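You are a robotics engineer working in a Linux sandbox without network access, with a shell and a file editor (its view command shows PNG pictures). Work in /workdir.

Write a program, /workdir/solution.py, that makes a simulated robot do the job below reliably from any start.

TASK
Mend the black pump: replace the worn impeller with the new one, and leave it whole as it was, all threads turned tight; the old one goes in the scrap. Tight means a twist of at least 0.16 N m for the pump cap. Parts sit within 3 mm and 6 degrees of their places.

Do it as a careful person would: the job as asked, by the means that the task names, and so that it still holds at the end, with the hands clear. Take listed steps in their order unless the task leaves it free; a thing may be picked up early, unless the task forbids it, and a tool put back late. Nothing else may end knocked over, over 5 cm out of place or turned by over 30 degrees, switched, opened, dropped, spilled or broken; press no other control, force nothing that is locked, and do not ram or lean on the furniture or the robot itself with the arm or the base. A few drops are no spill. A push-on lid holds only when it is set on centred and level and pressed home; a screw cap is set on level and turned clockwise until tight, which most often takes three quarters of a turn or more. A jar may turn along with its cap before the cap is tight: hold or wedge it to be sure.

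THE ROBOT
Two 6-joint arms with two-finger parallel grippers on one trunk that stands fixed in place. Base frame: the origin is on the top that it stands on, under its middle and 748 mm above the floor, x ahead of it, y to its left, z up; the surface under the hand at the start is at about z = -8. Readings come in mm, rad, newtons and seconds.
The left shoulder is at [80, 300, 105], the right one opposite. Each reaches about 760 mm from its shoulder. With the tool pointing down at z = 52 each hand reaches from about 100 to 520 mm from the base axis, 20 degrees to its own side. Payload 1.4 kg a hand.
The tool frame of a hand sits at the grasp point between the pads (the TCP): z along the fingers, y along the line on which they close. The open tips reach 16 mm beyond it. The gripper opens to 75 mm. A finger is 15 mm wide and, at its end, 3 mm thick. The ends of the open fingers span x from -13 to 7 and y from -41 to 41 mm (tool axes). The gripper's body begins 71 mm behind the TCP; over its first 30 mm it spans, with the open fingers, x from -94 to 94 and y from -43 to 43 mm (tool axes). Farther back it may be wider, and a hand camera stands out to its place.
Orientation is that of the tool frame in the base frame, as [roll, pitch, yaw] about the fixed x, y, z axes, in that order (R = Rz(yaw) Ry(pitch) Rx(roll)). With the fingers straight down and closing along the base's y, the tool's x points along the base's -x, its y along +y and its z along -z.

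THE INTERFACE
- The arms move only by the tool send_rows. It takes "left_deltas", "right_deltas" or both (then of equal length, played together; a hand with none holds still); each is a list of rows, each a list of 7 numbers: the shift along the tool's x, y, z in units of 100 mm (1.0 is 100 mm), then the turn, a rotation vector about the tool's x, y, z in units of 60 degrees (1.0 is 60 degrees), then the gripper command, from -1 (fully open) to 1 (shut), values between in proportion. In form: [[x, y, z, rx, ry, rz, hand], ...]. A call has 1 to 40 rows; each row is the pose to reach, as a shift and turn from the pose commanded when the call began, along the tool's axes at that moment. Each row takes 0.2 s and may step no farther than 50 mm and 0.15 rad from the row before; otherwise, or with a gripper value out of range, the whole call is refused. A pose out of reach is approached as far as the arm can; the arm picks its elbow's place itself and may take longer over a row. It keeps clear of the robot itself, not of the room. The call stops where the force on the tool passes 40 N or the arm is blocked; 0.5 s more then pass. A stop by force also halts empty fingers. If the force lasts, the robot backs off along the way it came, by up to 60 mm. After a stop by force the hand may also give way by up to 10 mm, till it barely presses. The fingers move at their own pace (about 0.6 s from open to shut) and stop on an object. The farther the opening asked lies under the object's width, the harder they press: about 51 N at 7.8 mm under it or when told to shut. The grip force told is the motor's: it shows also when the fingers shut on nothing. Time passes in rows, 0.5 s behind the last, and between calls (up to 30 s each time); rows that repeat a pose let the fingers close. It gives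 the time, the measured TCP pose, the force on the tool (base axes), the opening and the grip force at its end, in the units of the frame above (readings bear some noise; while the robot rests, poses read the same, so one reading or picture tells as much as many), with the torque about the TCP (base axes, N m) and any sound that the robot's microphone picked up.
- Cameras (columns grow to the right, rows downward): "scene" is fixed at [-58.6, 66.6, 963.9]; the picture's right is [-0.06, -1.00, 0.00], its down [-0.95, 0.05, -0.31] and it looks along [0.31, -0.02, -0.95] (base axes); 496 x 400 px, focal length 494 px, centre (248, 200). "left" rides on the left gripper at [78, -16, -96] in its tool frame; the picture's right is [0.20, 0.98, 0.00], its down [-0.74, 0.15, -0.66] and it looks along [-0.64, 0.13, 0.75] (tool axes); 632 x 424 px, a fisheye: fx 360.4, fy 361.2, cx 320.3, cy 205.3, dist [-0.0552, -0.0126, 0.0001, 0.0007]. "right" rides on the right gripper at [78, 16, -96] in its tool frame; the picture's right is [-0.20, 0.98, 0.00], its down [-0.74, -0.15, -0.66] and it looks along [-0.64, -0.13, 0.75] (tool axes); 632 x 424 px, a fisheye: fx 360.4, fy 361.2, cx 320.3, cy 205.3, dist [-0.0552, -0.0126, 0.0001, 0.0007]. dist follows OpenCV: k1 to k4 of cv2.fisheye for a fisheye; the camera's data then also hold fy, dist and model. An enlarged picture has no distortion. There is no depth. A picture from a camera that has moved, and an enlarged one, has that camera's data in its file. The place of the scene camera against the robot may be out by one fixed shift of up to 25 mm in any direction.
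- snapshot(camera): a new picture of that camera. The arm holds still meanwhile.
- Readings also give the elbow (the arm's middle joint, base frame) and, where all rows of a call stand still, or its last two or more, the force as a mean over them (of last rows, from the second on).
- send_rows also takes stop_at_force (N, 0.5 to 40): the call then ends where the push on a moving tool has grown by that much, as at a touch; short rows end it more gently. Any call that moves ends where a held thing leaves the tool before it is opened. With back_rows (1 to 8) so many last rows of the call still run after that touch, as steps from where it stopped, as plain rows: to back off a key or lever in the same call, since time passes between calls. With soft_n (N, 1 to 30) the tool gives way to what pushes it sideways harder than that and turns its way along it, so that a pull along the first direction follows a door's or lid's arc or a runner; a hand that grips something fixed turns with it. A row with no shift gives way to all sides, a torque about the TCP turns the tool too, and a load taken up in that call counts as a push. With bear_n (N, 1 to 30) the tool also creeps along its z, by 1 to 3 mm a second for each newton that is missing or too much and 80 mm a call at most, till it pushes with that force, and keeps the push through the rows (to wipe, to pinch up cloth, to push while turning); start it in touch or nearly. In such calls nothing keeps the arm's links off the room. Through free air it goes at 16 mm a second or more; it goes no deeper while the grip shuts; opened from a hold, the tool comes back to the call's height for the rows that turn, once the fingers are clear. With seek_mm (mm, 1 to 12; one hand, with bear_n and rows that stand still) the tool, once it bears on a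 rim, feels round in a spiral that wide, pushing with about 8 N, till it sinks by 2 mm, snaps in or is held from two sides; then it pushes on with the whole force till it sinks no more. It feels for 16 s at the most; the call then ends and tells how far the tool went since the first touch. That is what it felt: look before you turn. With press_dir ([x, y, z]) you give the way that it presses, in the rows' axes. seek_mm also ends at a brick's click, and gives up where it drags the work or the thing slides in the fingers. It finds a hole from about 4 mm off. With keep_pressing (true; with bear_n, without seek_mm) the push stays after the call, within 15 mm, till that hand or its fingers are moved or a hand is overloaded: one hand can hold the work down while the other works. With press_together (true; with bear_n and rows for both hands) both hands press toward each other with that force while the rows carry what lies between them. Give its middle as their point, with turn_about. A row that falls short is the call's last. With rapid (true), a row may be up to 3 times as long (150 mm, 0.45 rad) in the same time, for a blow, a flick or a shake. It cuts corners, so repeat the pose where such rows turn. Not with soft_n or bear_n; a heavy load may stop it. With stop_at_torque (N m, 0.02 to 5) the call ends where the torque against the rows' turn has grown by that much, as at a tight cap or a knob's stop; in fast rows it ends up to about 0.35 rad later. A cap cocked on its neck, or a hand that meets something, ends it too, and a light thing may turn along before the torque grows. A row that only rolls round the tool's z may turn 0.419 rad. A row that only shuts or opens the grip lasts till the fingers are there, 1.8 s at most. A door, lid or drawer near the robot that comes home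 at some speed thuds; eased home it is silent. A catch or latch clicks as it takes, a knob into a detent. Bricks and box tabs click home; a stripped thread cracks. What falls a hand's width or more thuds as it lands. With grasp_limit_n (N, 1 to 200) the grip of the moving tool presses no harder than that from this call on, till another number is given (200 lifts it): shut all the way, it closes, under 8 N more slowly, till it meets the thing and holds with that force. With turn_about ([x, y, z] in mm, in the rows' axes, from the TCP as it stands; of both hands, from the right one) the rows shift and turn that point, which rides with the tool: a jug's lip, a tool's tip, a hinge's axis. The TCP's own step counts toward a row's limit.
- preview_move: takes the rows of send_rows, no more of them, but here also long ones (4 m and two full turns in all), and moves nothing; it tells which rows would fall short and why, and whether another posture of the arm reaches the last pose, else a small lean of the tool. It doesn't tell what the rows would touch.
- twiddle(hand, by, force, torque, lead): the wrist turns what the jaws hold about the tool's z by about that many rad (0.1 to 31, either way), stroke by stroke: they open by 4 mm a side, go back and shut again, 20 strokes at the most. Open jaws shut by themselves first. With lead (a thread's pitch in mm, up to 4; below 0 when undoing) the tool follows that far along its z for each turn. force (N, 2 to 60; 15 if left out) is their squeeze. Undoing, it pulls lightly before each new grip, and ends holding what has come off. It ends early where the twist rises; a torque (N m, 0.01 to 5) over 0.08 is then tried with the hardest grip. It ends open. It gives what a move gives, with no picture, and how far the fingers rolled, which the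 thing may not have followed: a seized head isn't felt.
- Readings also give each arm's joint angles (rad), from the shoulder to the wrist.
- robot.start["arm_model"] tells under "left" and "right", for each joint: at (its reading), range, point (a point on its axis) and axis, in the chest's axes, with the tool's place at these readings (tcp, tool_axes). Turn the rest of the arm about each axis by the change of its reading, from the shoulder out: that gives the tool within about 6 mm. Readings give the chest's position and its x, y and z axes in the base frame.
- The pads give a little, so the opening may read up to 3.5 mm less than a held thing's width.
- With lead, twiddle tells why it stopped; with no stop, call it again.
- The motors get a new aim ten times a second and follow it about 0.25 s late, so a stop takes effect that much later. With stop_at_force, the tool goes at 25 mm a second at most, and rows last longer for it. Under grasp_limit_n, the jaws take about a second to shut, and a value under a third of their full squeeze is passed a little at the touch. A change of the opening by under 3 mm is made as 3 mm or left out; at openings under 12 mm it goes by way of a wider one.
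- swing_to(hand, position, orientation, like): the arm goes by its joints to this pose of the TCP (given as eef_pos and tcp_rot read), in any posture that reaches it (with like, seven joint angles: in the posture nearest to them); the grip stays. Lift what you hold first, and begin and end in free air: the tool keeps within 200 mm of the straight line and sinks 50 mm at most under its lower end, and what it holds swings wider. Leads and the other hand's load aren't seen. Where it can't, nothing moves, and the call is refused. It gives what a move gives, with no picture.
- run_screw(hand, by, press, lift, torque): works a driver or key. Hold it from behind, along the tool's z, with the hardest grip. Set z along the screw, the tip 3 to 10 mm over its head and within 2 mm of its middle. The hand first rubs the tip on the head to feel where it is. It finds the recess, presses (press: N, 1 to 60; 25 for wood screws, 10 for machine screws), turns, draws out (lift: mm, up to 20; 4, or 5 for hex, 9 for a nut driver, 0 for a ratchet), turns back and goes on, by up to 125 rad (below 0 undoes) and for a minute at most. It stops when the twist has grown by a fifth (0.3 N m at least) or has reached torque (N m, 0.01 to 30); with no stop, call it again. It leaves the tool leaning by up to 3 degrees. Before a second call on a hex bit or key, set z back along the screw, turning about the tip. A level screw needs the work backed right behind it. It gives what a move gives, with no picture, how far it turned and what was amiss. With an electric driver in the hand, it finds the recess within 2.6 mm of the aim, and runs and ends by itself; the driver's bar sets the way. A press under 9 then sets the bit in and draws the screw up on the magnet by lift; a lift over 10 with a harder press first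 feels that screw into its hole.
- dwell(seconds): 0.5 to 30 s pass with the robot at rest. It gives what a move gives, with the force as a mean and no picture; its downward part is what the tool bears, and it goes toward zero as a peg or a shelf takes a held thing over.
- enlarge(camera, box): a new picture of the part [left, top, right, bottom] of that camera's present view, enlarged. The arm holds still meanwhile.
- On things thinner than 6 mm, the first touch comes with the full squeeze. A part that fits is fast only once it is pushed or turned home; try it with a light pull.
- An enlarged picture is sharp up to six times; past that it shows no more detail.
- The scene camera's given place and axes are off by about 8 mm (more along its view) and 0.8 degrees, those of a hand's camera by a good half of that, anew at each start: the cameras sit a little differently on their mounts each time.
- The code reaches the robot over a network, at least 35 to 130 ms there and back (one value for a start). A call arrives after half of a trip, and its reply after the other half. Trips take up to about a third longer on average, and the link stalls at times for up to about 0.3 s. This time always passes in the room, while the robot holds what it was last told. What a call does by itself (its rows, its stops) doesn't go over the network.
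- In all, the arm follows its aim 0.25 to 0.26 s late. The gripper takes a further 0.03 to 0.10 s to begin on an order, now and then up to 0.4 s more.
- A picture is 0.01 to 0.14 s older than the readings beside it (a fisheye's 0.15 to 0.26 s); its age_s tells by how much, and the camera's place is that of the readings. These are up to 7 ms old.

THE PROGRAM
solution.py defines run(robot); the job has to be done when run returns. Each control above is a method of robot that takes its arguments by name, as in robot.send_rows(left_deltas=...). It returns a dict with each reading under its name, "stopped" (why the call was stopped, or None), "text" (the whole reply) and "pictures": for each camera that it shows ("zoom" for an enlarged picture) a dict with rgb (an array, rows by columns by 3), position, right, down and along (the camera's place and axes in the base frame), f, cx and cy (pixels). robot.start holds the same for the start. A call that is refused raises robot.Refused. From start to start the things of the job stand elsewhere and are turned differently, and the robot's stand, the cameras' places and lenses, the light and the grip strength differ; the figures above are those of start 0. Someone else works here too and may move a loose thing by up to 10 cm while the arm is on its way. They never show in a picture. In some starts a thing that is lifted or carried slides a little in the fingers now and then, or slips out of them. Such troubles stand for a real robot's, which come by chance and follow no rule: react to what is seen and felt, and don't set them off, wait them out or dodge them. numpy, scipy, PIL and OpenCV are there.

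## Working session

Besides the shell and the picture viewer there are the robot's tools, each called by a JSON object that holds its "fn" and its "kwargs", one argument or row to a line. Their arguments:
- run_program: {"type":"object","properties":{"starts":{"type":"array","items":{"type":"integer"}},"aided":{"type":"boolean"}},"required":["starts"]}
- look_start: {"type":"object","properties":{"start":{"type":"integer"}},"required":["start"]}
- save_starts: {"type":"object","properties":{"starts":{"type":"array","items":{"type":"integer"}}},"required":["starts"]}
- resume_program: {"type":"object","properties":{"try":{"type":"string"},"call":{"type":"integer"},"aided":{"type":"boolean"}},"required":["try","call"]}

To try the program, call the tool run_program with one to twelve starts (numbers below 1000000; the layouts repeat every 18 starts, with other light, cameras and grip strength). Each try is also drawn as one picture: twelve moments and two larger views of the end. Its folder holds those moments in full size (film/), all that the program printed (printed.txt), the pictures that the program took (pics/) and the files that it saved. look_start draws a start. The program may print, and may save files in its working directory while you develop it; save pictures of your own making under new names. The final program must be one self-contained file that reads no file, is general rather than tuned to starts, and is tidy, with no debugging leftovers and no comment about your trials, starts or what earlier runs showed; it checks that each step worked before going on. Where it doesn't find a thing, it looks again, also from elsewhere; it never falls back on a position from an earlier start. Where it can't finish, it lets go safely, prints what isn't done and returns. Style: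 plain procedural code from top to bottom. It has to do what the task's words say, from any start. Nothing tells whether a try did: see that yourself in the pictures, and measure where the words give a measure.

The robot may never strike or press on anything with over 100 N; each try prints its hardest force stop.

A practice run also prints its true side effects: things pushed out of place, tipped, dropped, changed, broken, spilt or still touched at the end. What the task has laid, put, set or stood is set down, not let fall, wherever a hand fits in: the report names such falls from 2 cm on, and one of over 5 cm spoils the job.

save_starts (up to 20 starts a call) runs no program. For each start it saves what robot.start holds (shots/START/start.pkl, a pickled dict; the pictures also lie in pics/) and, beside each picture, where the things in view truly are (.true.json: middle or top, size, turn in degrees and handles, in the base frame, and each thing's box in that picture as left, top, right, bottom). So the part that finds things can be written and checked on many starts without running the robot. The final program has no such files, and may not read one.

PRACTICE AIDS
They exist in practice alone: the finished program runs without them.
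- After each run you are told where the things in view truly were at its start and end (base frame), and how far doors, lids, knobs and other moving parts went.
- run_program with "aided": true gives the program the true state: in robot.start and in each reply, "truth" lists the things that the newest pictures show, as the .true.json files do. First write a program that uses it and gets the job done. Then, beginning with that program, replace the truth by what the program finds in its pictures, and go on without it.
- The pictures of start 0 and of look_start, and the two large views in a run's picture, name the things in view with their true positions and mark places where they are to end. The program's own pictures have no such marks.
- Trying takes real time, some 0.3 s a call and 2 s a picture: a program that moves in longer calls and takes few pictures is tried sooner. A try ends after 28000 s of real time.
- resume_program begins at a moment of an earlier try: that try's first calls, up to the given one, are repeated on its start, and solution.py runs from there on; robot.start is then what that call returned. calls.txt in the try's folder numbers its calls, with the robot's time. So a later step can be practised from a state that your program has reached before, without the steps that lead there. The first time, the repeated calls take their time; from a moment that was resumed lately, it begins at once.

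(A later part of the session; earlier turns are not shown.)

View /tmp/m4.png

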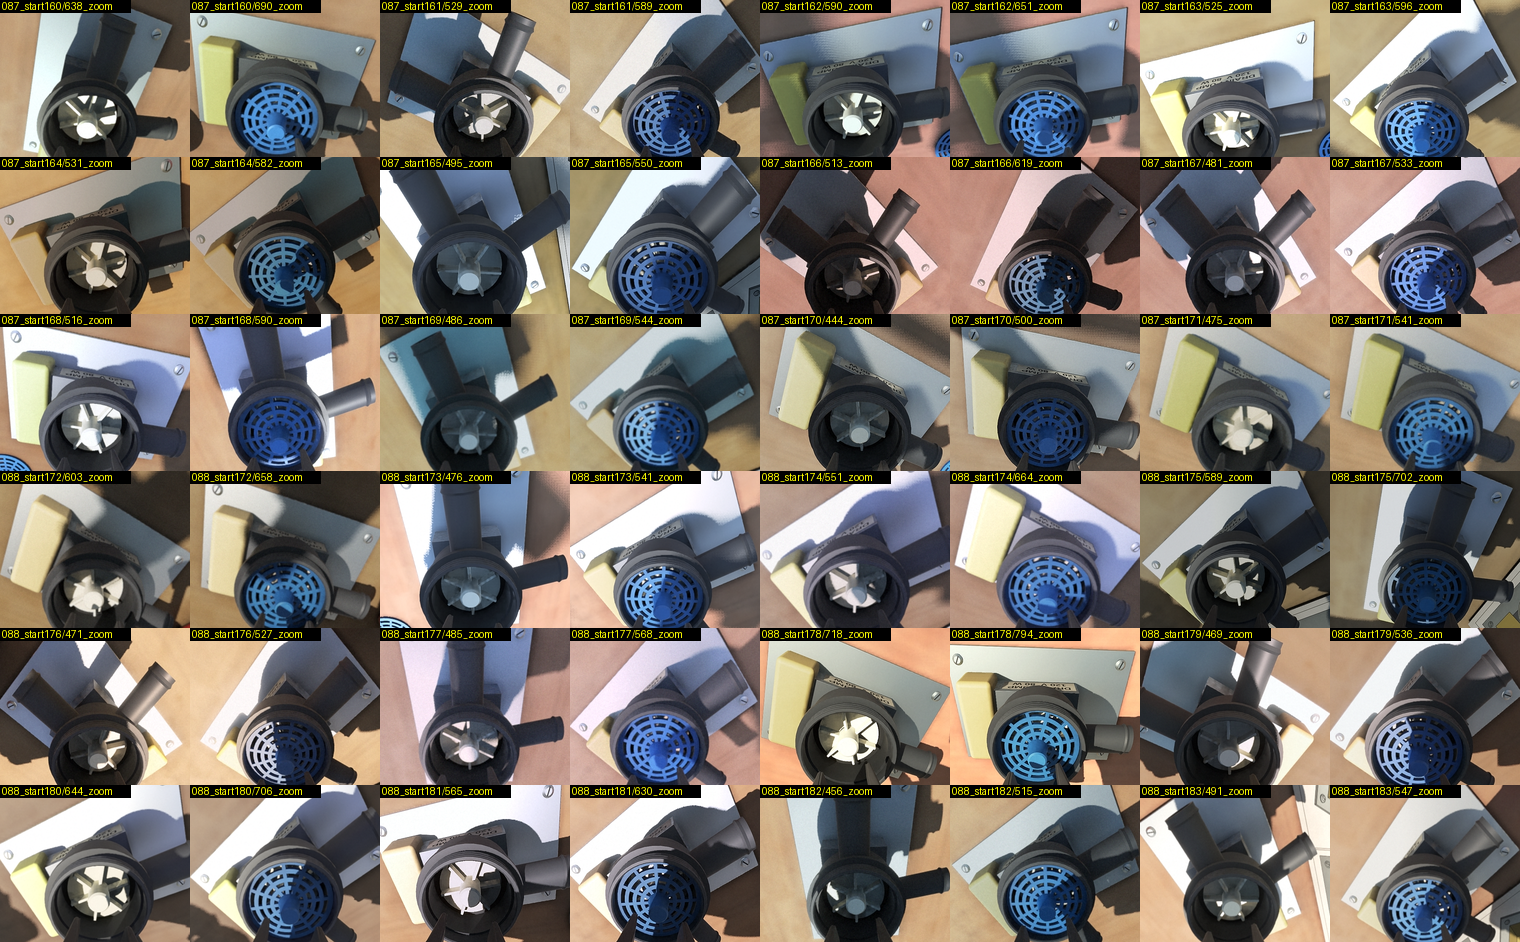

